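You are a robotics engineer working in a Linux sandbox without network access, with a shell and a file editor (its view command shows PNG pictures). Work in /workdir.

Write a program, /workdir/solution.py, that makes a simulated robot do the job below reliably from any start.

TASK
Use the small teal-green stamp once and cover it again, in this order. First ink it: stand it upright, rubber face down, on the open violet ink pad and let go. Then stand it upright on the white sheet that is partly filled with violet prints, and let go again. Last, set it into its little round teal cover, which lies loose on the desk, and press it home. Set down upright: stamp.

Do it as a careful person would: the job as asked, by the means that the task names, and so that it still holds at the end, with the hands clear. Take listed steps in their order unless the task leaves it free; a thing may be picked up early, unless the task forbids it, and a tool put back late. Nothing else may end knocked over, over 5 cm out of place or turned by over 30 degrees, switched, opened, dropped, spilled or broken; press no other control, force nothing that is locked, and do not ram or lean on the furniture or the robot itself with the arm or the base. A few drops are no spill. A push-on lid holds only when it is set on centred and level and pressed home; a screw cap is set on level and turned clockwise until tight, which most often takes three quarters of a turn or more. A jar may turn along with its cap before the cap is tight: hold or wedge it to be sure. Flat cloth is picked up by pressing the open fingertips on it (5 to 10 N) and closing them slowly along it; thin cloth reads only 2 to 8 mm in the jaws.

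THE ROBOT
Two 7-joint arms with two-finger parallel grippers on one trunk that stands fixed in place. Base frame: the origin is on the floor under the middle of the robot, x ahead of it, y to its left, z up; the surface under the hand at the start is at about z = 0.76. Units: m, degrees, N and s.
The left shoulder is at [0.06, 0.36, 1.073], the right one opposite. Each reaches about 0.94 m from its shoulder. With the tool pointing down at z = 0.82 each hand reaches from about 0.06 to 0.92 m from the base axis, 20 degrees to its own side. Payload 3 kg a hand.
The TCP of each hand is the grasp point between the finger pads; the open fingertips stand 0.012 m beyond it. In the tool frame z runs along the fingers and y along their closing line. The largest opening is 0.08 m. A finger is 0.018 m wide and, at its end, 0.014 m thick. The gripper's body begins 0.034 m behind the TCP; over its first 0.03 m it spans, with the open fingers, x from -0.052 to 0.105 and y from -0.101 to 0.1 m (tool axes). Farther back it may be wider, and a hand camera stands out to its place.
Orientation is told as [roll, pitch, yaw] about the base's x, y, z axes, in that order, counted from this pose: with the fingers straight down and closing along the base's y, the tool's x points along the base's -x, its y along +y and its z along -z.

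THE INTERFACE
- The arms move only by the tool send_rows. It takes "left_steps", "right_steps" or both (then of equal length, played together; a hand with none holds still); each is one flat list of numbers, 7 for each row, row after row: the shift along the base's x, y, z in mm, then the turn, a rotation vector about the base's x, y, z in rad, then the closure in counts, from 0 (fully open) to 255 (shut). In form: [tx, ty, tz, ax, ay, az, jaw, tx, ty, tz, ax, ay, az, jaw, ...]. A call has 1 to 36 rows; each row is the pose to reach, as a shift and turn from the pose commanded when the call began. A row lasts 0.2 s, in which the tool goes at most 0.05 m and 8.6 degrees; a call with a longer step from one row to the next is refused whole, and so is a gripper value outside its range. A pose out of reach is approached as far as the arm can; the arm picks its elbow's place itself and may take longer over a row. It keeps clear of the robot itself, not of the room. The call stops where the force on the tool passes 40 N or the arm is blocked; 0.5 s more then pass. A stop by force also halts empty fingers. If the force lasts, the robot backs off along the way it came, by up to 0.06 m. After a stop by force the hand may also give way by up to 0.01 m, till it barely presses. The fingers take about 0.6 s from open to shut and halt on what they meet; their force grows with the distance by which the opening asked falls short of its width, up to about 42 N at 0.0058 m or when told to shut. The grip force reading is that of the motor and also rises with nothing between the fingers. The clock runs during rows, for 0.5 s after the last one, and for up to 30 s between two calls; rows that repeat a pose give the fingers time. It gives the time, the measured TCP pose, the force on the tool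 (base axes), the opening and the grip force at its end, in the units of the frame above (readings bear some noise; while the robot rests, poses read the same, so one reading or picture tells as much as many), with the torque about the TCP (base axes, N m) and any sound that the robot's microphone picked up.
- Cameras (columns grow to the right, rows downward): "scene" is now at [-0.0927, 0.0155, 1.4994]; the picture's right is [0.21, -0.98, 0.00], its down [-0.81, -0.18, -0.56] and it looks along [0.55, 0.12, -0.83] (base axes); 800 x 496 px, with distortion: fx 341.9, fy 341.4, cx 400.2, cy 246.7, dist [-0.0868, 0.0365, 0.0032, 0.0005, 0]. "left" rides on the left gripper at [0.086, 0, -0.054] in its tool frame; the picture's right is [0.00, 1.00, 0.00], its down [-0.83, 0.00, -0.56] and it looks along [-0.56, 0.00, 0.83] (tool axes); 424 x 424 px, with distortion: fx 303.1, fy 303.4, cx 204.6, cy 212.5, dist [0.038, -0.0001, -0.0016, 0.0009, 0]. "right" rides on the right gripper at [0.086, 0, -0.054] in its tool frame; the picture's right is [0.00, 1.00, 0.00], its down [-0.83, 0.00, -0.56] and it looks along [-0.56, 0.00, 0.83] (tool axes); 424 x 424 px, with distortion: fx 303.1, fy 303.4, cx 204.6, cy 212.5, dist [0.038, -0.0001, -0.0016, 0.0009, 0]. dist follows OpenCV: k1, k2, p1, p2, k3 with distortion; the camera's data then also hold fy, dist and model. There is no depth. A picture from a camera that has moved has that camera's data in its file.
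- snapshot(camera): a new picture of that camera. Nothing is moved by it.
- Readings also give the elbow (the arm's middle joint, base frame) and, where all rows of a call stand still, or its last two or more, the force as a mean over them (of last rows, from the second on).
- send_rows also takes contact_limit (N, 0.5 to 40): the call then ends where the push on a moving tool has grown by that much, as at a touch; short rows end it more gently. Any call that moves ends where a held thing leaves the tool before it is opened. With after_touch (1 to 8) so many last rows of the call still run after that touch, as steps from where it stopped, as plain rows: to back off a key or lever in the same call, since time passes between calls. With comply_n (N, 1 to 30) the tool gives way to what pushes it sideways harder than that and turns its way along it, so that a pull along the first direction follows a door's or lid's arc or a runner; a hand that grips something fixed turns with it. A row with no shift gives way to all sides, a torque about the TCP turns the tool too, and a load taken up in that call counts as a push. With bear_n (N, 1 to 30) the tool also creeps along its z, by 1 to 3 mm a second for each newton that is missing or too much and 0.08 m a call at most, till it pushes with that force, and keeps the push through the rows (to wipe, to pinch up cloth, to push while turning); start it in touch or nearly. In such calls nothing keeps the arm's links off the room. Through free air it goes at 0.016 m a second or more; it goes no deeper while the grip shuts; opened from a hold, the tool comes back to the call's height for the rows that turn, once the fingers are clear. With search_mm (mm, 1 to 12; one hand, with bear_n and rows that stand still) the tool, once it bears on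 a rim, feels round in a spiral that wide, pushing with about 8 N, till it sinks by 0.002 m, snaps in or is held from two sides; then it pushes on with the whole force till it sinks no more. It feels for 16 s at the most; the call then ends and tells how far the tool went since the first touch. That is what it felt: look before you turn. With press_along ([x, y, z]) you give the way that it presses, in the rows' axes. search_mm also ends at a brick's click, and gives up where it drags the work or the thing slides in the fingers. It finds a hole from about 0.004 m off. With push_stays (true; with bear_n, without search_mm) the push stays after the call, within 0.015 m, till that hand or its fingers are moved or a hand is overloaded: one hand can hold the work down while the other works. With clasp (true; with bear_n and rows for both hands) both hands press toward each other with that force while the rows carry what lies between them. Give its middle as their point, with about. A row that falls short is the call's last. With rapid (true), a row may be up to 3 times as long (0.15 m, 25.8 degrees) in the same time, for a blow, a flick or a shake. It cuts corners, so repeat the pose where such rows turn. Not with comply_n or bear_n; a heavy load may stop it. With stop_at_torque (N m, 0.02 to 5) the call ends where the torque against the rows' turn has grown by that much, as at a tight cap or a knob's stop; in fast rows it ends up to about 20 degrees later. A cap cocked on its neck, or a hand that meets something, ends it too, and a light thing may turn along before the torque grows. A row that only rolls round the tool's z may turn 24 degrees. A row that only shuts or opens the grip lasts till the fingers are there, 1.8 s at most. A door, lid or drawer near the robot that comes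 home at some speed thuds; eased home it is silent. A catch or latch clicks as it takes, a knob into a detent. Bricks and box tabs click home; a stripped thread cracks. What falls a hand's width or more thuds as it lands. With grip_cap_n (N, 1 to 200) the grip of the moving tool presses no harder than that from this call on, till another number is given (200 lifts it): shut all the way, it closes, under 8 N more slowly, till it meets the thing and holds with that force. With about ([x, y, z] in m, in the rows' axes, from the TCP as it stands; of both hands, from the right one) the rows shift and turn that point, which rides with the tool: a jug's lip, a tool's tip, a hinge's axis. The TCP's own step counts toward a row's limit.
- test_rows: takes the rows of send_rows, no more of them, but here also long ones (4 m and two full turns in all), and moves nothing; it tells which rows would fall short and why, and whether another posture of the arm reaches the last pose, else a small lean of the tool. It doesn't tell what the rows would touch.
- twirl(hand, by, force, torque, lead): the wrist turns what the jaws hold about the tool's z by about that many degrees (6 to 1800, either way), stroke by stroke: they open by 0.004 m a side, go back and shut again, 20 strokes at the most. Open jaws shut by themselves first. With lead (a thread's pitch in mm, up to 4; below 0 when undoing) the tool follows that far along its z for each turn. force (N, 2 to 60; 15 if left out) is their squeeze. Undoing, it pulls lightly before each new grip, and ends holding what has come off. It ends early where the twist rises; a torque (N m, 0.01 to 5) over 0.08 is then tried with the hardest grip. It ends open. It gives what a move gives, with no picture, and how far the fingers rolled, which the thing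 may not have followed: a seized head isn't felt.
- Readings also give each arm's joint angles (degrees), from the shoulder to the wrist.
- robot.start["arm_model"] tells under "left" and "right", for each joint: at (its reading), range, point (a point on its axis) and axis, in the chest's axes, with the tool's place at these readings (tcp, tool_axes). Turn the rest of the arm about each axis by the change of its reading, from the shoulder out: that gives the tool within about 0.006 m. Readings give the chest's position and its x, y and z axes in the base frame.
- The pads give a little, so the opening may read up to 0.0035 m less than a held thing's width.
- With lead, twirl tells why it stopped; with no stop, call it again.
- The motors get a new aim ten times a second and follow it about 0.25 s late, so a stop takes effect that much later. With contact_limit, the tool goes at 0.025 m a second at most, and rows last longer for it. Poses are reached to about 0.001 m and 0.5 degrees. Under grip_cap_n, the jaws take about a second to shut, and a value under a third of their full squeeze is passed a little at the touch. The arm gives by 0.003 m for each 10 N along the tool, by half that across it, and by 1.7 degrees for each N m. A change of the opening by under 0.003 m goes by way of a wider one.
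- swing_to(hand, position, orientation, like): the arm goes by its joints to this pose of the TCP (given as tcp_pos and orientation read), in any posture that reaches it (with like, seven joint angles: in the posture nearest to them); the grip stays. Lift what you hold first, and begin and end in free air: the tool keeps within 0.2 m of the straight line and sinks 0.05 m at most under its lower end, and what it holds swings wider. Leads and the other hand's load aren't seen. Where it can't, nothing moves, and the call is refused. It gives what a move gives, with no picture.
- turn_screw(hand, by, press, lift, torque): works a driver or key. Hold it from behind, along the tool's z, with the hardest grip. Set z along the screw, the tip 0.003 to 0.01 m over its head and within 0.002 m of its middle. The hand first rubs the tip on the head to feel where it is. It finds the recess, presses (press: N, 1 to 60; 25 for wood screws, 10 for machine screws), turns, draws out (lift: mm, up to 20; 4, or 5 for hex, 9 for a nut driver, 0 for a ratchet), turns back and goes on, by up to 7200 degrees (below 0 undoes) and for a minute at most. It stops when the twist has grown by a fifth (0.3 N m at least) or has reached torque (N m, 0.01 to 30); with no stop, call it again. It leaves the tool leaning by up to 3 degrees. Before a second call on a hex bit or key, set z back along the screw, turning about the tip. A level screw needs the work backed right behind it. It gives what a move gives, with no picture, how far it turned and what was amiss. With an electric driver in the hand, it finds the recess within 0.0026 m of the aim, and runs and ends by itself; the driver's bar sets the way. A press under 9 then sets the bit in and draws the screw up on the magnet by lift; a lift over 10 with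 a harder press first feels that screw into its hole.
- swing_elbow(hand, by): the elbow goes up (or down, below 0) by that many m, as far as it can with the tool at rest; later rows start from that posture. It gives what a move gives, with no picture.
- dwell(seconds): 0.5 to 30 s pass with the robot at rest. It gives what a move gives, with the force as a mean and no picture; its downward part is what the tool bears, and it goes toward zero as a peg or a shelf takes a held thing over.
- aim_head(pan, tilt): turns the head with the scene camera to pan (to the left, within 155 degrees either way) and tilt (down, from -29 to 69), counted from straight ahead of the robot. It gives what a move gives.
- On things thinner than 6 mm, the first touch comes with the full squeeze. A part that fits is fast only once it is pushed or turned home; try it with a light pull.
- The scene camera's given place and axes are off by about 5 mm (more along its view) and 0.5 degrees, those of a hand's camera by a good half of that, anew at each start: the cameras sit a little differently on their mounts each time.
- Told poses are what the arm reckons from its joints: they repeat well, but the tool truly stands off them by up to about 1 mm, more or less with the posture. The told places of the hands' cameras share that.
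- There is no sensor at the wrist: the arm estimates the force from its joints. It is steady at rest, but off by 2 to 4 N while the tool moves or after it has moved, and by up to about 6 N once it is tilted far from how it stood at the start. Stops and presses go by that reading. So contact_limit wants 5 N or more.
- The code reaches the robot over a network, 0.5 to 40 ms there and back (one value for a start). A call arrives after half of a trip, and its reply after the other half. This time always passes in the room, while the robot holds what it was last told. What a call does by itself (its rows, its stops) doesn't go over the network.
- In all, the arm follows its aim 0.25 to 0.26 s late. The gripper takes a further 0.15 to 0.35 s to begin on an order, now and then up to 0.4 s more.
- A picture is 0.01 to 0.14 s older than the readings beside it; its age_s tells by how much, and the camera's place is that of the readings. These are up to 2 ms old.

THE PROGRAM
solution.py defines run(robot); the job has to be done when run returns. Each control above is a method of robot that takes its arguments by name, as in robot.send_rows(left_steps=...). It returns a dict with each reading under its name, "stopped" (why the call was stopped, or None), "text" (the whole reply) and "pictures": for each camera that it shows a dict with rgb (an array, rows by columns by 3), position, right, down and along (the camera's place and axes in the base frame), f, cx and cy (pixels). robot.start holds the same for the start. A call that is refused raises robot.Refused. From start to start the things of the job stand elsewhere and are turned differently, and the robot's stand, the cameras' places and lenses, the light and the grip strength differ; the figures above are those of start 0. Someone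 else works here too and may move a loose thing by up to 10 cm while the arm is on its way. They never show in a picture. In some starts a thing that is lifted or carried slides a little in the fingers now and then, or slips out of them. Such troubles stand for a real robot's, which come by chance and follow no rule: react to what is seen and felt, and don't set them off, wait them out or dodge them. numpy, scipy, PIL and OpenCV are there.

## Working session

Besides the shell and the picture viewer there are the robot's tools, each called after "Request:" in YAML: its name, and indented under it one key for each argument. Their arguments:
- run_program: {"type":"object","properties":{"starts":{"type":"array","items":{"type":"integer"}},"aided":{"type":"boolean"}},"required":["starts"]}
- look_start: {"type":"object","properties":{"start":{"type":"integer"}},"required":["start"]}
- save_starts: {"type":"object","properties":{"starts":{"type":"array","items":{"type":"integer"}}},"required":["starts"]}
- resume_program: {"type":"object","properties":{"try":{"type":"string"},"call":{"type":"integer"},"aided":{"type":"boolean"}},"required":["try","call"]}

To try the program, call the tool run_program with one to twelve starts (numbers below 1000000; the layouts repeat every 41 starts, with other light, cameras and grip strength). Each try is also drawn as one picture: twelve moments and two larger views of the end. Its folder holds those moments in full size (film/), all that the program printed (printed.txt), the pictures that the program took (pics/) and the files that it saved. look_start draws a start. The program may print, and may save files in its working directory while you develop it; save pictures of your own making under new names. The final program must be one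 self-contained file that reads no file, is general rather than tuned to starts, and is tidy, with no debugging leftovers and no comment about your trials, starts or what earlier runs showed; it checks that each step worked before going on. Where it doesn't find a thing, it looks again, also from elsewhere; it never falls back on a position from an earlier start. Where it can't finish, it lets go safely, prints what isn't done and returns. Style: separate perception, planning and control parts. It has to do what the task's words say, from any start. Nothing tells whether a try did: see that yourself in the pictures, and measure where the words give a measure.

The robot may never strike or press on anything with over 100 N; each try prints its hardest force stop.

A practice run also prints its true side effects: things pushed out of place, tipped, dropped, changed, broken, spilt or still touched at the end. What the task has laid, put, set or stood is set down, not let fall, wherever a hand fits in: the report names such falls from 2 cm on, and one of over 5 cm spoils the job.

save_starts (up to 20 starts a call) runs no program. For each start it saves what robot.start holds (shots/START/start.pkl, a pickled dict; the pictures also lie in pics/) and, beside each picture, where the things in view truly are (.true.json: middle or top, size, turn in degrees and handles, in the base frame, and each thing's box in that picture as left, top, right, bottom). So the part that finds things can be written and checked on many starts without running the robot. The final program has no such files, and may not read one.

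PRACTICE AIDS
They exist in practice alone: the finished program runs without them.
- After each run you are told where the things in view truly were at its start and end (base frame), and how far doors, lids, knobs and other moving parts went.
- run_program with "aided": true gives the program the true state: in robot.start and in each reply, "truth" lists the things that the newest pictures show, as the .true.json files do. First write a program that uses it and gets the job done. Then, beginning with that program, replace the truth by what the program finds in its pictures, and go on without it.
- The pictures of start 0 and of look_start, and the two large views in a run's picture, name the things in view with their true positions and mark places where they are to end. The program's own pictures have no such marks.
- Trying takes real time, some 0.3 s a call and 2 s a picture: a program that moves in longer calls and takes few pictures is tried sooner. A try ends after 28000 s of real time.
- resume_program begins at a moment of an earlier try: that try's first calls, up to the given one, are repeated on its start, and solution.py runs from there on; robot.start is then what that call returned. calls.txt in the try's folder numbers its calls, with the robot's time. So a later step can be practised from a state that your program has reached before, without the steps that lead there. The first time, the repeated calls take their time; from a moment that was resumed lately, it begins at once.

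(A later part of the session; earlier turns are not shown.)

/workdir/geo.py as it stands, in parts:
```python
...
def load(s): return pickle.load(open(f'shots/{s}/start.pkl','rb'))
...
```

```bash
cd /workdir && cat src/20_desk.py src/50_arm.py && cat dev.py geo.py base.py sheet.py && nproc && free -g
```

```text
# ----------------------------------------------------------------------------
# Perception: the desk, its walls and what stands tall on it
# ----------------------------------------------------------------------------
@dataclass(frozen=True)
class Desk:
    """The desk top in its own axes: ahead, toward the window, and left, toward the side wall."""
    turn: float
    near: float
    far: float
    wall: float

    def local(self, points):
        return points @ heading(self.turn), points @ heading(self.turn + 90.0)

    def place(self, ahead, left, z=DESK_Z):
        return ahead * heading(self.turn) + left * heading(self.turn + 90.0) + z * UP

    def room(self, points):
        """Distance from the side wall, which begins at the near edge, and from the window."""
        ahead, left = self.local(points)
        before, beside = self.near - ahead, self.wall - left
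        corner = np.hypot(np.maximum(before, 0), np.maximum(beside, 0)) + np.minimum(np.maximum(before, beside), 0)
        return np.minimum(corner, self.far - ahead)

    def holds(self, points, margin=0.0):
        ahead, left = self.local(points)
        return (ahead > self.near + margin) & (ahead < self.far - margin) & (left < self.wall - margin)

    def corners(self, width):
        return np.array([self.place(a, b) for a in (self.near, self.far) for b in (self.wall, self.wall - width)])


def wood_mask(rgb, seen):
    rgb = smooth(rgb, 0.8)
    red, green, blue = shares(rgb)
    brown = seen & (red - blue > 0.09) & (red - green > 0.015) & (green - blue > 0.03) & (rgb[..., 0] > 55)
    if brown.sum() < 200:
        return np.zeros_like(brown)
    return opened(brown & (rgb[..., 0] > 0.55 * np.median(rgb[..., 0][brown])), 1)


def find_desk(views, cell=0.004):
    """Fits the desk's three edges to the wood that the views show. Unseen wood only makes it smaller."""
    patch = Patch(-0.1, -0.8, int(1.4 / cell), int(2.0 / cell), cell)
    places = patch.places()
    wood, rim = np.zeros((2, patch.rows, patch.cols), bool)
    for view in views:
        rgb, seen = view.from_above(patch)
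        mask = wood_mask(rgb, seen)
        wood |= mask
        rim |= mask & grown(~mask, 1) & ~grown(~seen, 2)
    labels, _ = ndimage.label(opened(wood, 2))
    wood = (labels > 0) & (np.bincount(labels.ravel())[labels] * cell ** 2 > 0.003)
    if wood.sum() * cell ** 2 < 0.03 or not (rim & wood).any():
        return None

    def straightness(turn):
        bins = np.arange(-2, 2, cell)
        counts = [ndimage.gaussian_filter1d(np.histogram(edge @ heading(turn + a), bins)[0].astype(float), 1.0)
                  for a in (0.0, 90.0)]
        return sum((c ** 2).sum() for c in counts)

    edge, top = places[rim & wood], places[wood]
    turn = max(np.arange(0, 90, 0.25), key=straightness)
    turn = max(turn + np.array([-180.0, -90.0, 0.0, 90.0]), key=lambda t: np.percentile(top @ heading(t), 2))
    ahead, left = top @ heading(turn), top @ heading(turn + 90.0)

    def bound(values):
        """The highest value that a strip a few centimetres long still reaches."""
        return np.sort(values)[-min(len(values), int(0.06 / cell))]

    wall = bound(left)
    return Desk(float(turn), -bound(-ahead[left > wall - 0.25]), bound(ahead[left > wall - 0.8]), wall)


# ----------------------------------------------------------------------------
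# Planning: the arm's kinematics and shape
# A pose is [x, y, z, yaw, pitch, roll] of the TCP. The yaw counts whole turns, and a
# positive pitch raises the camera's side of the hand.
# ----------------------------------------------------------------------------
TOOL_DOWN = np.diag([-1.0, 1.0, -1.0])
CAMERA_IN_TOOL = np.array([0.086, 0.0, -0.054])
CAMERA_LEAN = 34.0
FULL_OPENING = 0.08
GRASP_OPENING = 0.05


def tool_axes(pose):
    pose = np.asarray(pose, float)
    turn = Rotation.from_euler("ZYX", pose[..., 3:].reshape(-1, 3), degrees=True).as_matrix()
    return turn.reshape(pose.shape[:-1] + (3, 3)) @ TOOL_DOWN


def make_poses(position, yaw, pitch=0.0, roll=0.0):
    position = np.asarray(position, float)
    return np.stack(np.broadcast_arrays(*np.moveaxis(position, -1, 0), yaw, pitch, roll), -1).astype(float)


def shifted(pose, by):
    return pose + make_poses(by, 0.0)


def box_corners(xs, ys, zs):
    return np.array([(x, y, z) for x in xs for y in ys for z in zs])


def finger_solids(opening):
    """Convex pieces that enclose the fingers, in the tool frame."""
    solids = []
    for side in (-1, 1):
        inner = opening / 2 - 0.001
        tip = box_corners((-0.010, 0.010), side * (inner + np.array([0, 0.017])), (-0.009, 0.013))
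        root = box_corners((-0.012, 0.012), side * (inner + np.array([0.012, 0.030])), (-0.036,))
        knee = box_corners((-0.010, 0.010), side * (inner + np.array([0.004, 0.021])), (-0.008,))
        solids += [tip, np.vstack([root, knee])]
    return solids


def with_radius(centres, radius):
    return np.column_stack([centres, np.full(len(centres), radius)])


# Balls (x, y, z, radius) in the tool frame: palm, the box on its back, camera, flange and its plug.
HAND_BALLS = np.vstack([
    with_radius(box_corners((-0.022, 0.0, 0.022), np.linspace(-0.098, 0.098, 9), (-0.038,)), 0.004),
    with_radius(box_corners((-0.012, 0.012), (-0.085, 0.085), (-0.085,)), 0.021),
    with_radius(box_corners((-0.051,), (-0.017, 0.0, 0.017), (-0.043, -0.08)), 0.002),
    with_radius(box_corners((0.093,), (0.0,), (-0.059,)), 0.021),
    with_radius(box_corners((-0.015, 0.015), (-0.075, 0.075), (-0.12,)), 0.025),
    with_radius(box_corners((0.0,), (0.0,), (-0.125, -0.155, -0.19, -0.235)), 0.05)])


def finger_balls(opening):
    return np.vstack([with_radius(box_corners((0.0,), np.array([-1, 1]) * (opening / 2 + out), (z,)), 0.011)
                      for out, z in ((0.007, 0.003), (0.018, -0.022))])


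class Arm:
    """Kinematics of one arm for many postures at once (rows of joint angles in rad)."""

    def __init__(self, model, chest_position, chest_axes):
        chest = np.array(chest_axes, float).T
        self.zero = np.radians(model["at"])
        self.limits = np.radians(model["range"])
        self.points = np.array(model["point"]) @ chest.T + chest_position
        self.axes = unit(np.array(model["axis"]) @ chest.T)
        self.tcp = chest @ model["tcp"] + chest_position
        self.tool = Rotation.from_matrix(chest @ np.array(model["tool_axes"]).T).as_matrix()
        self.shoulder = self.points[0]
        self.side = np.sign(self.shoulder[1])
        self.forearm_sign = np.sign(self.axes[4] @ (self.points[4] - self.points[3]))

    def forward(self, q):
        """TCP, tool axes, and a point on each joint's axis with that axis."""
        turn, shift = np.tile(np.eye(3), (len(q), 1, 1)), np.zeros((len(q), 3))
        points, axes = [], []
        for point, axis, angle in zip(self.points, self.axes, (q - self.zero).T):
            points.append(turn @ point + shift)
            axes.append(turn @ axis)
            turn = turn @ Rotation.from_rotvec(angle[:, None] * axis).as_matrix()
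            shift = points[-1] - turn @ point
        return turn @ self.tcp + shift, turn @ self.tool, np.stack(points, 1), np.stack(axes, 1)

    def follow(self, q, poses, steps=3):
        """The nearest postures that give the poses, as the robot picks them, and their misses."""
        wanted = tool_axes(poses)
        for step in range(steps + 1):
            tcp, tool, points, axes = self.forward(q)
            twist = 0.5 * np.cross(tool, wanted, axis=1).sum(2)
            miss = np.hstack([poses[:, :3] - tcp, twist])
            if step == steps:
                return q, np.linalg.norm(miss[:, :3], axis=1) + 0.1 * np.linalg.norm(twist, axis=1)
            jacobian = np.concatenate([np.cross(axes, tcp[:, None] - points), axes], 2)
            normal = jacobian.transpose(0, 2, 1) @ jacobian + 2e-5 * np.eye(6)
            change = (jacobian @ np.linalg.solve(normal, miss[..., None]))[..., 0]
            q = np.clip(q + np.clip(change, -0.4, 0.4), *self.limits.T)

    def balls(self, q, tip_balls):
        """Centres and radii of balls that enclose the arm; those of tip_balls come first."""
        tcp, tool, points, axes = self.forward(q)
        own = np.vstack([tip_balls, HAND_BALLS])
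        centres = [tcp[:, None] + own[:, :3] @ tool.transpose(0, 2, 1)]
        radii = list(own[:, 3])
        back, inward = -self.forearm_sign * axes[:, 4], -self.side * axes[:, 5]
        for along, aside, radius in ((0, -0.005, 0.052), (0, 0.04, 0.055), (0, 0.085, 0.05), (0.07, 0.09, 0.042),
                                     (0.14, 0.06, 0.048), (0.2, 0.02, 0.06), (0.26, 0, 0.06), (0.32, 0, 0.06)):
            centres.append((points[:, 4] + along * back + aside * inward)[:, None])
            radii.append(radius)
        for aside in (-0.06, 0.06):
            centres.append((points[:, 3] + aside * axes[:, 3])[:, None])
            radii.append(0.062)
        return np.concatenate(centres, 1), np.array(radii)


import glob,pickle,json,numpy as np,cv2
src=''.join(open(f).read() for f in sorted(glob.glob('/workdir/src/*.py')))
exec(compile(src,'sol','exec'))
from geo import load,truth
def true_desk(T):
    c=np.array(T['half stamped sheet']['own_corners']); turn=bearing(c[3]-c[0])-7.0
    m=c.mean(0); a=m@heading(turn); l=m@heading(turn+90)
    return turn,a-0.623+0.44,a-0.623+1.0,l+0.591
import numpy as np,cv2,pickle,json
def project(p,P):
    P=np.asarray(P,float); d=P-np.asarray(p['position'])
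    z=d@np.asarray(p['along']); x=d@np.asarray(p['right'])/z; y=d@np.asarray(p['down'])/z
    k1,k2,p1,p2,k3=p['dist']; r2=x*x+y*y; rad=1+k1*r2+k2*r2*r2+k3*r2**3
    xd=x*rad+2*p1*x*y+p2*(r2+2*x*x); yd=y*rad+p1*(r2+2*y*y)+2*p2*x*y
    u=p['f']*xd+p['cx']; v=p['fy']*yd+p['cy']
    bad=(z<=0)|(r2>3)
    return np.where(bad,-1e4,u),np.where(bad,-1e4,v)
def ortho(p,x0,x1,y0,y1,res,z=0.76):
    xs=np.arange(x1,x0,-res); ys=np.arange(y1,y0,-res)
    X,Y=np.meshgrid(xs,ys,indexing='ij')
    u,v=project(p,np.stack([X,Y,np.full_like(X,z)],-1))
    return cv2.remap(p['rgb'],u.astype(np.float32),v.astype(np.float32),cv2.INTER_CUBIC)
def load(s): return pickle.load(open(f'shots/{s}/start.pkl','rb'))
def truth(s):
    T={}
    for c in ['scene','left','right']:
        for t in json.load(open(f'shots/{s}/pics/000_{c}.true.json'))['things']:
            T.setdefault(t['name'],t)
    return T
import numpy as np, cv2, pickle, time
from scipy.spatial.transform import Rotation as Rot
R0=np.diag([-1.,1,-1])
def rpy(r,p,y): return Rot.from_euler('xyz',[r,p,y],degrees=True).as_matrix()@R0
def ori(yaw,pitch=0): return rpy(0,pitch,yaw)
class A:
    def __init__(s,robot,hand,shared):
        s.r=robot; s.h=hand; s.sh=shared; s.jaw=0; s.cp=s.p; s.cR=s.R; s.log=[]
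    @property
    def last(s): return s.sh['last']
    @property
    def p(s): return np.array(s.last[s.h+'_tcp_pos'])
    @property
    def R(s): return rpy(*s.last[s.h+'_orientation'])
    def show(s,tag=''):
        l=s.last;h=s.h
        print(tag,'t',l['time'],l[h+'_tcp_pos'],l[h+'_orientation'],'F',l[h+'_ft_force'],'T',l[h+'_torque'],'open',l[h+'_opening'],l[h+'_gripper_force'],'stop',(l['stopped'] or '')[:60],[x for x in l['text'].split('\n') if not x.startswith(('left_','right_','time','chest','head','left joints','right joints','stopped'))])
    def rows(s,rows,**k):
        q0=s.last[s.h+'_joint angles']; p0,R0_=s.cp,s.cR
        s.sh['last']=s.r.send_rows(**{s.h+'_steps':[float(x) for r in rows for x in r]},**k)
        if s.last['stopped']: s.cp=s.p; s.cR=s.R
        else: s.cp=s.cp+np.array(rows[-1][:3])/1000; s.cR=Rot.from_rotvec(rows[-1][3:6]).as_matrix()@s.cR
        s.log.append((q0,p0,R0_,rows,s.last[s.h+'_joint angles'],s.p,s.R,s.last['stopped']))
        return s.last
    def go(s,p=None,R=None,jaw=None,step=0.04,hold=0,**k):
        p=s.cp if p is None else np.array(p); R=s.cR if R is None else R
        if jaw is not None: s.jaw=jaw
        d=p-s.cp; rv=Rot.from_matrix(R@s.cR.T).as_rotvec()
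        n=int(max(1,np.ceil(np.linalg.norm(d)/step),np.ceil(np.degrees(np.linalg.norm(rv))/8)))
        rows=[[*(d*1000*(i/n)),*(rv*(i/n)),s.jaw] for i in range(1,n+1)]
        rows+=[rows[-1]]*hold
        return s.rows(rows,**k)
    def grip(s,jaw,**k):
        s.jaw=jaw; return s.rows([[0,0,0,0,0,0,jaw]]*2,**k)
    def snap(s,cam=None):
        r=s.r.snapshot(camera=cam or s.h); s.sh['snap']=r; return r['pictures'][cam or s.h]
def T(rep,name):
    t=rep['truth']; t=t['things'] if isinstance(t,dict) else t
    for x in t:
        if x['name']==name: return x

def TT(rep,name):
    x=T(rep,name)
    return None if x is None else (x['centre'],x['tilt'],x['foot_top_z'])
S='teal smile stamp'; C='cover of the teal stamp'
import sys,cv2,glob,numpy as np,os
def sheet(files,out,cols=4,size=400,crop=None):
    ims=[]
    for f in files:
        im=cv2.imread(f)
        if 'scene' not in f: im=im[::-1,::-1]
        if crop: im=im[crop[1]:crop[3],crop[0]:crop[2]]
        im=cv2.resize(im,(size,size),interpolation=cv2.INTER_CUBIC); cv2.putText(im,os.path.basename(f)[:-4],(3,15),0,.5,(0,255,255)); ims.append(im)
    while len(ims)%cols: ims.append(np.zeros_like(ims[0]))
    cv2.imwrite(out,np.vstack([np.hstack(ims[i:i+cols]) for i in range(0,len(ims),cols)]))
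if __name__=='__main__':
    fs=sorted(glob.glob(sys.argv[1]+'/pics/*.png'))[3:]
    sheet(fs,'v/a.png',5,320)
2
               total        used        free      shared  buff/cache   available
Mem:               3           0           3           0           0           3
Swap:              0           0           0
```

```bash
cd /workdir && ls start0/pics shots/1 shots/1/pics runs/005_start1 runs/005_start1/pics | head -120; cat shots/1/pics/000_left.true.json | head -150; cat e1.py; cat t1.py; cat tab.py
```

```text
runs/005_start1:
calls.txt
film
film.png
pics
printed.txt
solution.py

runs/005_start1/pics:
000_left.json
000_left.png
000_right.json
000_right.png
000_scene.json
000_scene.png
004_left.json
004_left.png
007_left.json
007_left.png
009_left.json
009_left.png
011_left.json
011_left.png
015_left.json
015_left.png
019_left.json
019_left.png
024_left.json
024_left.png
029_left.json
029_left.png
034_left.json
034_left.png
038_left.json
038_left.png
042_left.json
042_left.png
044_left.json
044_left.png
046_left.json
046_left.png
049_left.json
049_left.png
051_left.json
051_left.png
060_left.json
060_left.png
072_left.json
072_left.png
074_left.json
074_left.png
078_left.json
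078_left.png

shots/1:
pics
start.pkl

shots/1/pics:
000_left.json
000_left.png
000_left.true.json
000_right.json
000_right.png
000_right.true.json
000_scene.json
000_scene.png
000_scene.true.json

start0/pics:
000_left.json
000_left.png
000_right.json
000_right.png
000_scene.json
000_scene.png
{"time_s": 0.0, "things": [{"name": "teal smile stamp", "centre": [0.63, 0.169, 0.78], "size": [0.026, 0.025, 0.04], "yaw": 133.0, "tilt": 0, "foot_top_z": [0.76, 0.8], "box": [74, 98, 106, 128]}, {"name": "violet ink pad", "centre": [0.599, 0.003, 0.766], "size": [0.064, 0.095, 0.012], "yaw": -92.0, "tilt": 0, "foot_top_z": [0.76, 0.772]}, {"name": "half stamped sheet", "centre": [0.673, -0.191, 0.76], "corners": [[0.834, -0.277, 0.76], [0.808, -0.069, 0.761], [0.513, -0.105, 0.76], [0.539, -0.314, 0.76]], "top_z": 0.761, "own_corners": [[0.513, -0.105, 0.76], [0.539, -0.314, 0.76], [0.834, -0.277, 0.76], [0.808, -0.069, 0.761]], "lies_open": 1.0}, {"name": "cover of the teal stamp", "centre": [0.685, 0.094, 0.763], "size": [0.026, 0.026, 0.006], "yaw": 5.0, "tilt": 0, "foot_top_z": [0.76, 0.766], "box": [25, 147, 51, 169]}, {"name": "lid of the violet ink pad", "centre": [0.75, 0.2, 0.766], "size": [0.06, 0.099, 0.012], "yaw": -90.0, "tilt": 0, "foot_top_z": [0.76, 0.772], "box": [106, 170, 163, 240]}, {"name": "pink wink stamp", "centre": [0.688, -0.065, 0.782], "size": [0.026, 0.025, 0.04], "yaw": -50.0, "tilt": 0, "foot_top_z": [0.762, 0.802]}, {"name": "cover of the pink stamp", "centre": [0.688, -0.065, 0.763], "size": [0.026, 0.026, 0.006], "yaw": -50.0, "tilt": 0, "foot_top_z": [0.76, 0.766]}, {"name": "cream heart stamp", "centre": [0.721, -0.059, 0.782], "size": [0.026, 0.025, 0.04], "yaw": -100.0, "tilt": 0, "foot_top_z": [0.762, 0.802]}]}def run(robot):
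    sh={'last':robot.start}; L=A(robot,'left',sh); Rr=A(robot,'right',sh)
    def chk(tag,pic=False):
        s='%s t%.2f err %s ori %s'%(tag,sh['last']['time'],np.round((L.p-L.cp)*1000,1),np.round(np.degrees(Rot.from_matrix(L.R@L.cR.T).as_rotvec()),1))
        if pic:
            p=L.snap(); s+=' w %s'%np.round((p['position']-L.p-L.R@[0.0863,0,-0.0545])*1000,1)
        print(s)
    Rr.go([0.4,-0.5,1.1])
    for p,y,pi in [([0.6,0.1,0.9],0,0),([0.6,-0.1,0.85],-45,0),([0.85,0.15,0.85],-195,35)]:
        L.go(p,ori(y,pi)); chk('go',True)
        for i in range(4):
            sh['last']=robot.dwell(seconds=0.5); chk('   dwell',i in(0,3))
        time.sleep(3); chk('   sleep',True)
        for i in range(2):
            L.rows([[0,0,0,0,0,0,0]]); chk('   still')
        L.go(L.cp-[0,0,0.02],step=0.005); chk('  down',True)
        L.go(L.cp-[0,0,0.005],step=0.001); chk('  slow')
        for i in range(2):
            L.rows([[1,0,0,0,0,0,0]]); chk('   x+1')
        L.go(L.cp+[0,0,0.03])
from dev import *
import time
for s in range(60):
    d=load(s); t=time.time()
    k=find_desk([View.of(p) for p in d['pictures'].values()])
    e=np.array([k.turn,k.near,k.far,k.wall])-true_desk(truth(s))
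    print('%d %.1f %d %d %d'%(s,*(e*[1,1000,1000,1000])),end=' | ' if s%6<5 else '\n')
print(time.time()-t)
import pickle,json,os
import numpy as np
for s in range(60):
    if not os.path.exists(f'shots/{s}'): continue
    d=pickle.load(open(f'shots/{s}/start.pkl','rb'))
    T={}
    for c in ['scene','left','right']:
        for t in json.load(open(f'shots/{s}/pics/000_{c}.true.json'))['things']:
            T.setdefault(t['name'],t)
    def f(n):
        if n not in T: return 'none'
        t=T[n]; return '%.3f %6.3f %.3f y%4d t%s'%(*t['centre'],t.get('yaw',0),t.get('tilt',''))
    print(s,'|',f('teal smile stamp'),'|',f('cover of the teal stamp'),'|',f('violet ink pad'),'|',f('half stamped sheet')[:18],'|',f('pink wink stamp')[:12],'|',f('cream heart stamp')[:12],'|',f('lid of the violet ink pad')[:12],len(T))
for s in range(60):
    d=pickle.load(open(f'shots/{s}/start.pkl','rb'))
    print(s,d['left_tcp_pos'],d['left_orientation'],d['right_tcp_pos'],d['right_orientation'],d['head pan, tilt'],d['chest position'],d['pictures']['scene']['position'])
```

View /workdir/start0/pics/000_scene.png

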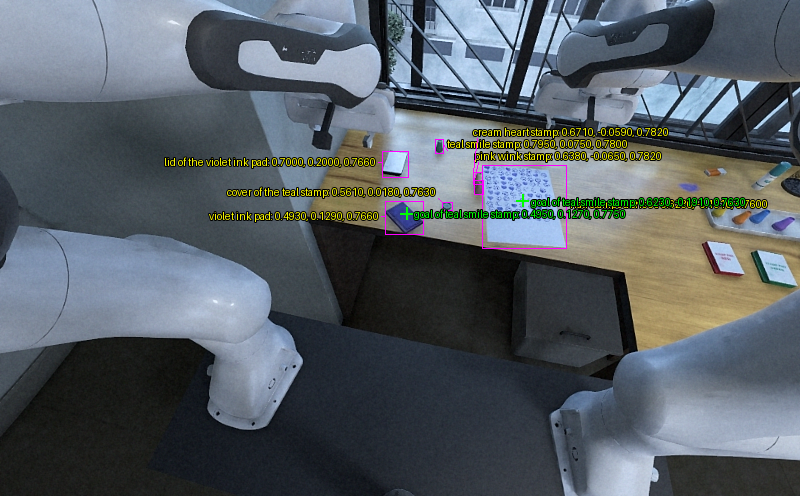

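```bash
cd /workdir && python3 tab.py | head -41 && python3 tab.py | sed -n 61,101p | cut -c1-150; python3 - <<'E'
import json
for t in json.load(open('shots/0/pics/000_scene.true.json'))['things']: print(t)
E
```

```text
0 | 0.795  0.075 0.780 y-137 t0 | 0.561  0.018 0.763 y  39 t0 | 0.493  0.129 0.766 y -41 t0 | 0.623 -0.191 0.760 | 0.638 -0.065 | 0.671 -0.059 | 0.700  0.200 9
1 | 0.630  0.169 0.780 y 133 t0 | 0.685  0.094 0.763 y   5 t0 | 0.599  0.003 0.766 y -92 t0 | 0.673 -0.191 0.760 | 0.688 -0.065 | 0.721 -0.059 | 0.750  0.200 8
2 | 0.522  0.295 0.780 y  97 t0 | 0.819  0.358 0.763 y 111 t0 | 0.486  0.120 0.766 y  89 t0 | 0.623 -0.091 0.760 | 0.638  0.035 | 0.671  0.041 | 0.700  0.300 8
3 | 0.217  0.698 0.780 y  28 t0 | 0.695  0.637 0.763 y -75 t0 | 0.551  0.643 0.766 y -59 t0 | 0.576  0.377 0.760 | none | none | 0.353  0.707 5
4 | 0.681  0.254 0.780 y -93 t0 | 0.902  0.107 0.763 y 124 t0 | 0.797  0.135 0.766 y-143 t0 | 0.723 -0.141 0.760 | 0.738 -0.015 | 0.771 -0.009 | 0.800  0.250 9
5 | 0.641  0.257 0.780 y -95 t0 | 0.920  0.322 0.763 y -83 t0 | 0.618  0.132 0.766 y -75 t0 | 0.723 -0.091 0.760 | 0.738  0.035 | 0.771  0.041 | 0.800  0.300 9
6 | 0.611  0.116 0.780 y -67 t0 | 0.584  0.265 0.763 y 173 t0 | 0.527  0.050 0.766 y -29 t0 | 0.623 -0.141 0.760 | 0.638 -0.015 | 0.671 -0.009 | 0.700  0.250 9
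7 | 0.516  0.324 0.780 y -50 t0 | 0.767  0.014 0.763 y  80 t0 | 0.486  0.199 0.766 y-113 t0 | 0.623 -0.141 0.760 | 0.638 -0.015 | 0.671 -0.009 | 0.700  0.250 9
8 | 0.570  0.293 0.780 y -10 t0 | 0.829  0.278 0.763 y 172 t0 | 0.513  0.052 0.766 y  28 t0 | 0.623 -0.141 0.760 | 0.638 -0.015 | 0.671 -0.009 | 0.700  0.250 9
9 | 0.719  0.168 0.780 y -99 t0 | 0.893  0.134 0.763 y-135 t0 | 0.609  0.058 0.766 y-158 t0 | 0.723 -0.141 0.760 | 0.738 -0.015 | 0.771 -0.009 | 0.800  0.250 8
10 | 0.788  0.086 0.780 y 163 t0 | 0.862  0.072 0.763 y  97 t0 | 0.694  0.049 0.766 y  99 t0 | 0.623 -0.191 0.760 | 0.638 -0.065 | 0.671 -0.059 | 0.700  0.200 9
11 | 0.612  0.335 0.780 y  21 t0 | 0.825  0.033 0.763 y  26 t0 | 0.574  0.009 0.766 y 118 t0 | 0.673 -0.191 0.760 | 0.688 -0.065 | 0.721 -0.059 | 0.750  0.200 9
12 | 0.595  0.288 0.780 y  89 t0 | 0.560  0.228 0.763 y -86 t0 | 0.703  0.155 0.766 y  85 t0 | 0.623 -0.141 0.760 | 0.638 -0.015 | 0.671 -0.009 | 0.700  0.250 9
13 | 0.552  0.303 0.780 y  54 t0 | 0.879  0.150 0.763 y 162 t0 | 0.532  0.035 0.766 y  75 t0 | 0.623 -0.141 0.760 | 0.638 -0.015 | 0.671 -0.009 | 0.700  0.250 9
14 | 0.660  0.290 0.780 y -26 t0 | 0.889  0.222 0.763 y-163 t0 | 0.546  0.146 0.766 y-133 t0 | 0.673 -0.141 0.760 | 0.688 -0.015 | 0.721 -0.009 | 0.750  0.250 9
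15 | 0.835  0.232 0.780 y  11 t0 | 0.576  0.060 0.763 y  33 t0 | 0.522  0.245 0.766 y 168 t0 | 0.673 -0.091 0.760 | 0.688  0.035 | 0.721  0.041 | 0.750  0.300 9
16 | 0.813  0.143 0.780 y  16 t0 | 0.820 -0.071 0.763 y 112 t0 | 0.570  0.291 0.766 y -37 t0 | 0.623 -0.141 0.760 | 0.638 -0.015 | 0.671 -0.009 | 0.700  0.250 9
17 | 0.591  0.332 0.780 y -90 t0 | 0.590  0.173 0.763 y -72 t0 | 0.489  0.193 0.766 y  52 t0 | 0.623 -0.141 0.760 | 0.638 -0.015 | 0.671 -0.009 | none 8
18 | 0.757  0.329 0.780 y -55 t0 | 0.856  0.078 0.763 y-153 t0 | 0.564  0.219 0.766 y 122 t0 | 0.623 -0.141 0.760 | 0.638 -0.015 | 0.671 -0.009 | 0.700  0.250 9
19 | 0.729  0.234 0.780 y 178 t0 | 0.887  0.224 0.763 y  39 t0 | 0.604  0.300 0.766 y -24 t0 | 0.673 -0.091 0.760 | 0.688  0.035 | 0.721  0.041 | 0.750  0.300 9
20 | 0.583  0.124 0.780 y -21 t0 | 0.593  0.180 0.763 y  94 t0 | 0.488  0.051 0.766 y-177 t0 | 0.623 -0.141 0.760 | 0.638 -0.015 | 0.671 -0.009 | 0.700  0.250 9
21 | 0.617  0.327 0.780 y 131 t0 | 0.818  0.103 0.763 y-135 t0 | 0.632  0.247 0.766 y  73 t0 | 0.673 -0.141 0.760 | 0.688 -0.015 | 0.721 -0.009 | 0.750  0.250 9
22 | 0.580  0.115 0.780 y  78 t0 | 0.704  0.045 0.763 y 150 t0 | 0.489  0.245 0.766 y  47 t0 | 0.623 -0.141 0.760 | 0.638 -0.015 | 0.671 -0.009 | 0.700  0.250 9
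23 | 0.732  0.230 0.780 y  81 t0 | 0.867  0.172 0.763 y -41 t0 | 0.555  0.082 0.766 y  83 t0 | 0.673 -0.091 0.760 | 0.688  0.035 | 0.721  0.041 | 0.750  0.300 9
24 | 0.752  0.138 0.780 y-133 t0 | 0.773  0.069 0.763 y 170 t0 | 0.577  0.149 0.766 y -32 t0 | 0.673 -0.191 0.760 | 0.688 -0.065 | 0.721 -0.059 | 0.750  0.200 9
25 | 0.807  0.259 0.780 y -81 t0 | 0.571  0.260 0.763 y  50 t0 | 0.691  0.101 0.766 y 129 t0 | 0.623 -0.141 0.760 | 0.638 -0.015 | 0.671 -0.009 | 0.700  0.250 9
26 | 0.624  0.191 0.780 y 104 t0 | 0.890 -0.133 0.763 y 140 t0 | 0.582  0.056 0.766 y 157 t0 | 0.673 -0.141 0.760 | 0.688 -0.015 | 0.721 -0.009 | 0.750  0.250 9
27 | 0.580  0.412 0.780 y -75 t0 | 0.683  0.221 0.763 y -26 t0 | 0.538  0.164 0.766 y-106 t0 | 0.673 -0.091 0.760 | 0.688  0.035 | 0.721  0.041 | 0.750  0.300 9
28 | 0.816  0.191 0.780 y 161 t0 | 0.942  0.246 0.763 y -97 t0 | 0.694  0.074 0.766 y-158 t0 | 0.723 -0.141 0.760 | 0.738 -0.015 | 0.771 -0.009 | 0.800  0.250 9
29 | 0.661  0.190 0.780 y 100 t0 | 0.547  0.064 0.763 y  -2 t0 | 0.665  0.077 0.766 y -90 t0 | 0.673 -0.141 0.760 | 0.688 -0.015 | 0.721 -0.009 | 0.750  0.250 9
30 | 0.785  0.161 0.780 y-132 t0 | 0.540  0.067 0.763 y  73 t0 | 0.572  0.257 0.766 y -44 t0 | 0.673 -0.141 0.760 | 0.688 -0.015 | 0.721 -0.009 | none 8
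31 | 0.667  0.111 0.780 y -96 t0 | 0.858  0.091 0.763 y-172 t0 | 0.546  0.044 0.766 y 132 t0 | 0.673 -0.191 0.760 | 0.688 -0.065 | 0.721 -0.059 | 0.750  0.200 9
32 | 0.653  0.326 0.780 y  19 t0 | 0.668  0.160 0.763 y  26 t0 | 0.765  0.124 0.766 y  58 t0 | 0.723 -0.141 0.760 | 0.738 -0.015 | 0.771 -0.009 | 0.800  0.250 9
33 | 0.863  0.103 0.780 y 154 t0 | 0.792 -0.050 0.763 y-155 t0 | 0.719  0.062 0.766 y  43 t0 | 0.673 -0.191 0.760 | 0.688 -0.065 | 0.721 -0.059 | 0.750  0.200 9
34 | 0.676  0.138 0.780 y -37 t0 | 0.921  0.165 0.763 y -15 t0 | 0.552  0.227 0.766 y-168 t0 | 0.673 -0.141 0.760 | 0.688 -0.015 | 0.721 -0.009 | 0.750  0.250 9
35 | 0.654  0.349 0.780 y  39 t0 | 0.711  0.244 0.763 y-135 t0 | 0.615  0.107 0.766 y -31 t0 | 0.723 -0.141 0.760 | 0.738 -0.015 | none | 0.800  0.250 6
36 | 0.603  0.311 0.780 y -51 t0 | 0.730  0.181 0.763 y -12 t0 | 0.657  0.055 0.766 y-168 t0 | 0.723 -0.141 0.760 | 0.738 -0.015 | 0.771 -0.009 | 0.800  0.250 9
37 | 0.545  0.292 0.780 y 157 t0 | 0.599  0.205 0.763 y -51 t0 | 0.788  0.078 0.766 y -73 t0 | 0.673 -0.141 0.760 | 0.688 -0.015 | 0.721 -0.009 | 0.750  0.250 9
38 | 0.588  0.221 0.780 y  78 t0 | 0.713  0.136 0.763 y -97 t0 | 0.567  0.091 0.766 y 152 t0 | 0.673 -0.091 0.760 | 0.688  0.035 | 0.721  0.041 | 0.750  0.300 9
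39 | 0.578  0.215 0.780 y -72 t0 | 0.754  0.182 0.763 y 124 t0 | 0.640  0.124 0.766 y  68 t0 | 0.673 -0.141 0.760 | 0.688 -0.015 | 0.721 -0.009 | 0.750  0.250 9
40 | 0.513  0.136 0.780 y  44 t0 | 0.659  0.164 0.763 y-136 t0 | 0.548  0.033 0.766 y -64 t0 | 0.623 -0.141 0.760 | 0.638 -0.015 | 0.671 -0.009 | 0.700  0.250 9
0 [0.4236, 0.237, 1.0708] [0.0, 0.0, 0.0] [0.6225, -0.2324, 1.0293] [0.0, 0.0, 0.0] [12.3, 56.1] [-0.0001, 0.0001, 1.0729] [-0.0927  0.0155  1.4994]
1 [0.6276, 0.2876, 1.0352] [0.0, 0.0, 0.0] [0.5072, -0.1525, 1.0303] [0.0, 0.0, 0.0] [-11.6, 54.2] [-0.0, 0.0001, 1.073] [-0.0905 -0.0151  1.5017]
2 [0.4115, 0.3794, 0.9911] [0.0, 0.0, -0.1] [0.4088, -0.0373, 1.0557] [0.0, 0.0, 0.0] [9.8, 42.4] [-0.0001, 0.0001, 1.073] [-0.0793  0.0145  1.5184]
3 [0.1565, 0.6523, 1.0858] [0.0, 0.0, 0.0] [0.4846, 0.0255, 1.0671] [-0.1, 0.0, 0.1] [27.3, 52.0] [-0.0, -0.0001, 1.0729] [-0.0954  0.0354  1.5046]
4 [0.5387, 0.31, 1.04] [0.0, 0.0, 0.0] [0.6678, -0.1395, 0.995] [0.0, 0.0, 0.0] [2.9, 46.4] [-0.0, -0.0, 1.0728] [-0.0815  0.0042  1.5125]
5 [0.4582, 0.3874, 1.0374] [0.0, 0.0, 0.0] [0.5173, -0.1192, 0.977] [0.0, 0.0, -0.1] [-2.7, 40.4] [-0.0001, -0.0001, 1.073] [-0.0766 -0.004   1.5215]
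6 [0.5523, 0.2693, 1.0221] [0.0, 0.0, 0.0] [0.6359, -0.2127, 0.997] [0.0, 0.0, 0.0] [5.1, 37.0] [-0.0001, -0.0, 1.073] [-0.0746  0.0081  1.5267]
7 [0.462, 0.2731, 1.0049] [0.0, 0.0, -0.1] [0.5322, -0.0749, 0.9985] [0.0, 0.0, 0.1] [10.7, 45.2] [-0.0001, -0.0001, 1.0731] [-0.0818  0.0156  1.5143]
8 [0.3759, 0.3072, 1.0735] [0.0, 0.0, 0.0] [0.5135, -0.1182, 1.0093] [0.0, 0.0, 0.0] [-13.6, 55.6] [0.0001, -0.0, 1.073] [-0.0926 -0.0172  1.5   ]
9 [0.5005, 0.2172, 1.05] [0.0, 0.1, -0.1] [0.495, -0.2199, 1.0587] [0.0, 0.0, 0.0] [14.1, 47.3] [-0.0, -0.0002, 1.073] [-0.0846  0.0199  1.5113]
10 [0.4899, 0.2697, 0.9861] [0.0, 0.0, 0.0] [0.52, -0.2051, 1.0248] [0.0, 0.0, -0.1] [7.1, 37.7] [0.0001, 0.0, 1.073] [-0.0754  0.0111  1.5256]
11 [0.5391, 0.2341, 1.0546] [0.0, 0.0, 0.1] [0.5927, -0.1608, 1.081] [0.0, 0.0, 0.0] [-4.9, 34.6] [-0.0, -0.0001, 1.0729] [-0.0732 -0.0078  1.5304]
12 [0.4893, 0.328, 0.9987] [0.0, 0.0, 0.0] [0.5671, -0.1295, 0.9897] [0.0, 0.0, 0.0] [-10.7, 37.3] [-0.0001, 0.0002, 1.073] [-0.0755 -0.0166  1.5258]
13 [0.3972, 0.2786, 1.0102] [0.0, 0.0, 0.0] [0.523, -0.1254, 1.0403] [0.0, -0.1, 0.0] [-12.7, 46.7] [0.0001, -0.0, 1.0729] [-0.0836 -0.0181  1.5121]
14 [0.4547, 0.2814, 1.0719] [0.0, 0.0, 0.0] [0.6161, -0.1799, 0.9907] [-0.1, 0.1, -0.1] [-1.0, 51.2] [0.0002, 0.0, 1.073] [-8.5900e-02 -1.4000e-03  1.
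15 [0.4587, 0.2615, 0.9827] [0.0, 0.0, 0.0] [0.5103, -0.1284, 1.0419] [0.0, 0.0, -0.1] [2.0, 48.1] [-0.0001, 0.0, 1.0731] [-0.0829  0.0028  1.5102]
16 [0.5208, 0.3321, 1.0131] [0.0, 0.0, 0.0] [0.516, -0.2314, 1.0657] [0.0, 0.0, 0.0] [13.7, 40.2] [0.0001, 0.0001, 1.0729] [-0.0789  0.0207  1.5218]
17 [0.2903, 0.7109, 0.981] [0.0, 0.0, 0.1] [0.6645, -0.1513, 1.061] [0.1, 0.0, 0.0] [-9.0, 51.6] [-0.0001, -0.0, 1.073] [-0.0872 -0.0122  1.5053]
18 [0.4273, 0.3244, 0.9936] [0.0, 0.0, 0.0] [0.6275, -0.2127, 1.0445] [0.0, 0.0, 0.0] [15.2, 44.3] [0.0001, 0.0001, 1.0728] [-0.0825  0.0221  1.5157]
19 [0.5189, 0.3046, 1.0048] [0.0, 0.0, 0.0] [0.4817, -0.0598, 1.0459] [0.0, -0.1, -0.1] [20.4, 43.0] [0.0, -0.0001, 1.073] [-0.0839  0.0297  1.5176]
20 [0.5033, 0.26, 1.0743] [0.0, 0.0, 0.0] [0.5636, -0.2212, 0.9981] [0.0, 0.0, 0.0] [-22.4, 54.8] [-0.0002, 0.0001, 1.0729] [-0.0953 -0.0284  1.5011]
21 [0.4374, 0.3297, 1.0748] [0.0, 0.0, 0.0] [0.594, -0.1458, 1.0126] [0.0, 0.1, 0.0] [15.4, 41.9] [-0.0003, 0.0001, 1.073] [-0.0808  0.023   1.5192]
22 [0.6015, 0.2744, 1.0055] [0.0, -0.1, -0.1] [0.5964, -0.1749, 1.0307] [0.0, 0.0, 0.0] [-0.1, 40.9] [0.0, 0.0001, 1.0731] [-7.6900e-02 -1.0000e-04  1
23 [0.4437, 0.2847, 1.0339] [0.0, -0.1, 0.0] [0.5194, -0.1055, 1.0318] [0.0, -0.2, -0.1] [-7.2, 37.7] [0.0, 0.0, 1.073] [-0.0754 -0.0112  1.5256]
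24 [0.6385, 0.2627, 1.0619] [0.0, 0.0, 0.0] [0.6594, -0.1908, 1.0251] [0.0, 0.0, 0.0] [-17.5, 43.7] [-0.0, 0.0001, 1.0731] [-0.083  -0.0255  1.5165]
25 [0.5321, 0.3246, 1.0406] [-0.1, 0.0, -0.1] [0.5007, -0.1291, 1.0145] [0.0, 0.1, -0.2] [-17.6, 58.6] [0.0, -0.0001, 1.0728] [-0.0972 -0.0211  1.4962
26 [0.5507, 0.2728, 1.05] [0.0, 0.1, 0.0] [0.4714, -0.2355, 1.032] [0.0, 0.0, 0.0] [0.1, 49.7] [0.0, -0.0001, 1.0728] [-8.4500e-02  1.0000e-04  1.5078
27 [0.4277, 0.3575, 0.9888] [0.0, 0.0, -0.1] [0.5111, -0.0516, 0.9921] [0.0, 0.0, -0.1] [6.5, 41.4] [-0.0, -0.0, 1.073] [-0.0778  0.0099  1.5199]
28 [0.5361, 0.2506, 1.0802] [0.0, 0.0, 0.0] [0.5822, -0.1652, 1.0524] [0.0, 0.0, 0.0] [-7.2, 51.8] [-0.0001, 0.0001, 1.0728] [-0.0872 -0.0097  1.5049]
29 [0.4952, 0.302, 1.0677] [0.0, 0.0, 0.0] [0.5431, -0.1321, 1.0395] [0.0, 0.0, 0.0] [-22.8, 36.9] [0.0001, 0.0001, 1.0731] [-0.0812 -0.0348  1.5268]
30 [0.3991, 0.2765, 1.0802] [0.0, -0.1, 0.0] [0.5621, -0.1384, 1.0662] [0.0, -0.1, 0.0] [2.9, 48.4] [0.0001, -0.0, 1.073] [-0.0833  0.0041  1.5097]
31 [0.4739, 0.2361, 1.042] [0.0, 0.0, 0.0] [0.6213, -0.253, 0.9765] [0.0, 0.1, 0.0] [3.8, 48.0] [-0.0, -0.0001, 1.0729] [-0.0829  0.0054  1.5103]
32 [0.538, 0.3, 1.0599] [0.0, 0.0, 0.0] [0.5818, -0.1277, 1.0021] [0.0, 0.0, 0.0] [-1.1, 57.5] [0.0, 0.0, 1.0732] [-9.2600e-02 -1.4000e-03  1.4976e+00
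33 [0.5678, 0.2101, 1.0454] [0.1, 0.1, 0.0] [0.5463, -0.2372, 1.0213] [0.0, 0.0, 0.0] [-1.1, 38.5] [0.0001, -0.0001, 1.0731] [-0.0752 -0.0017  1.5244]
34 [0.4567, 0.2997, 1.0401] [0.0, 0.1, 0.0] [0.5078, -0.1129, 1.083] [0.0, -0.1, 0.0] [-16.3, 42.5] [0.0001, -0.0, 1.0731] [-0.0816 -0.0241  1.5182]
35 [0.4461, 0.3063, 1.0175] [0.0, -0.1, 0.1] [0.4053, -0.0645, 1.0746] [0.0, 0.0, 0.0] [18.4, 36.1] [0.0, -0.0, 1.0729] [-0.0783  0.0286  1.5281]
36 [0.5157, 0.3063, 1.0795] [0.0, 0.0, 0.0] [0.5968, -0.101, 1.07] [0.0, 0.0, 0.0] [6.0, 48.4] [-0.0002, 0.0, 1.0731] [-0.0836  0.0085  1.5097]
37 [0.5692, 0.2985, 1.0126] [0.0, 0.0, -0.1] [0.5418, -0.1397, 1.0577] [0.0, 0.0, 0.0] [-1.2, 50.3] [0.0, 0.0001, 1.073] [-0.0851 -0.0017  1.507 ]
38 [0.5501, 0.3772, 1.0375] [0.0, 0.0, 0.0] [0.6362, -0.2354, 0.9785] [0.0, 0.0, 0.0] [2.9, 40.6] [-0.0001, -0.0, 1.073] [-0.0768  0.0045  1.5212]
39 [0.4042, 0.2687, 0.9803] [0.0, 0.0, -0.1] [0.5519, -0.1261, 0.9811] [0.0, 0.0, 0.1] [-15.2, 53.4] [-0.0001, 0.0001, 1.0731] [-0.0908 -0.0198  1.502
40 [0.5853, 0.3172, 1.0279] [0.0, 0.0, 0.0] [0.5496, -0.1445, 1.0817] [0.0, 0.0, 0.0] [4.0, 44.7] [0.0001, 0.0001, 1.0731] [-0.0802  0.0059  1.515 ]
{'name': 'teal smile stamp', 'centre': [0.795, 0.075, 0.78], 'size': [0.026, 0.025, 0.04], 'yaw': -137.0, 'tilt': 0, 'foot_top_z': [0.76, 0.8], 'box': [435, 139, 443, 153]}
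{'name': 'violet ink pad', 'centre': [0.493, 0.129, 0.766], 'size': [0.064, 0.095, 0.012], 'yaw': -41.0, 'tilt': 0, 'foot_top_z': [0.76, 0.772], 'box': [385, 201, 423, 234]}
{'name': 'half stamped sheet', 'centre': [0.623, -0.191, 0.76], 'corners': [[0.784, -0.277, 0.76], [0.758, -0.069, 0.761], [0.463, -0.105, 0.76], [0.489, -0.314, 0.76]], 'top_z': 0.761, 'own_corners': [[0.463, -0.105, 0.76], [0.489, -0.314, 0.76], [0.784, -0.277, 0.76], [0.758, -0.069, 0.761]], 'lies_open': 1.0, 'box': [482, 165, 566, 248]}
{'name': 'cover of the teal stamp', 'centre': [0.561, 0.018, 0.763], 'size': [0.026, 0.026, 0.006], 'yaw': 39.0, 'tilt': 0, 'foot_top_z': [0.76, 0.766], 'box': [442, 202, 452, 210]}
{'name': 'pink wink stamp', 'centre': [0.638, -0.065, 0.782], 'size': [0.026, 0.025, 0.04], 'yaw': -50.0, 'tilt': 0, 'foot_top_z': [0.762, 0.802], 'box': [474, 180, 483, 194]}
{'name': 'cream heart stamp', 'centre': [0.671, -0.059, 0.782], 'size': [0.026, 0.025, 0.04], 'yaw': -100.0, 'tilt': 0, 'foot_top_z': [0.762, 0.802], 'box': [473, 172, 482, 184]}
{'name': 'cover of the pink stamp', 'centre': [0.638, -0.065, 0.763], 'size': [0.026, 0.026, 0.006], 'yaw': -50.0, 'tilt': 0, 'foot_top_z': [0.76, 0.766]}
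{'name': 'cover of the cream stamp', 'centre': [0.671, -0.059, 0.763], 'size': [0.026, 0.026, 0.006], 'yaw': -100.0, 'tilt': 0, 'foot_top_z': [0.76, 0.766]}
{'name': 'lid of the violet ink pad', 'centre': [0.7, 0.2, 0.766], 'size': [0.06, 0.099, 0.012], 'yaw': -90.0, 'tilt': 0, 'foot_top_z': [0.76, 0.772], 'box': [382, 151, 408, 177]}Traceback (most recent call last):
  File "/workdir/tab.py", line 16, in <module>
    print(s,d['left_tcp_pos'],d['left_orientation'],d['right_tcp_pos'],d['right_orientation'],d['head pan, tilt'],d['chest position'],d['pictures']['scene']['position'])
    ~~~~~^^^^^^^^^^^^^^^^^^^^^^^^^^^^^^^^^^^^^^^^^^^^^^^^^^^^^^^^^^^^^^^^^^^^^^^^^^^^^^^^^^^^^^^^^^^^^^^^^^^^^^^^^^^^^^^^^^^^^^^^^^^^^^^^^^^^^^^^^^^^^^^^^^^^^^^^^^^^^^^^
BrokenPipeError: [Errno 32] Broken pipe
```

```bash
cd /workdir && python3 sheet.py runs/005_start1
```

```text
(no output)
```

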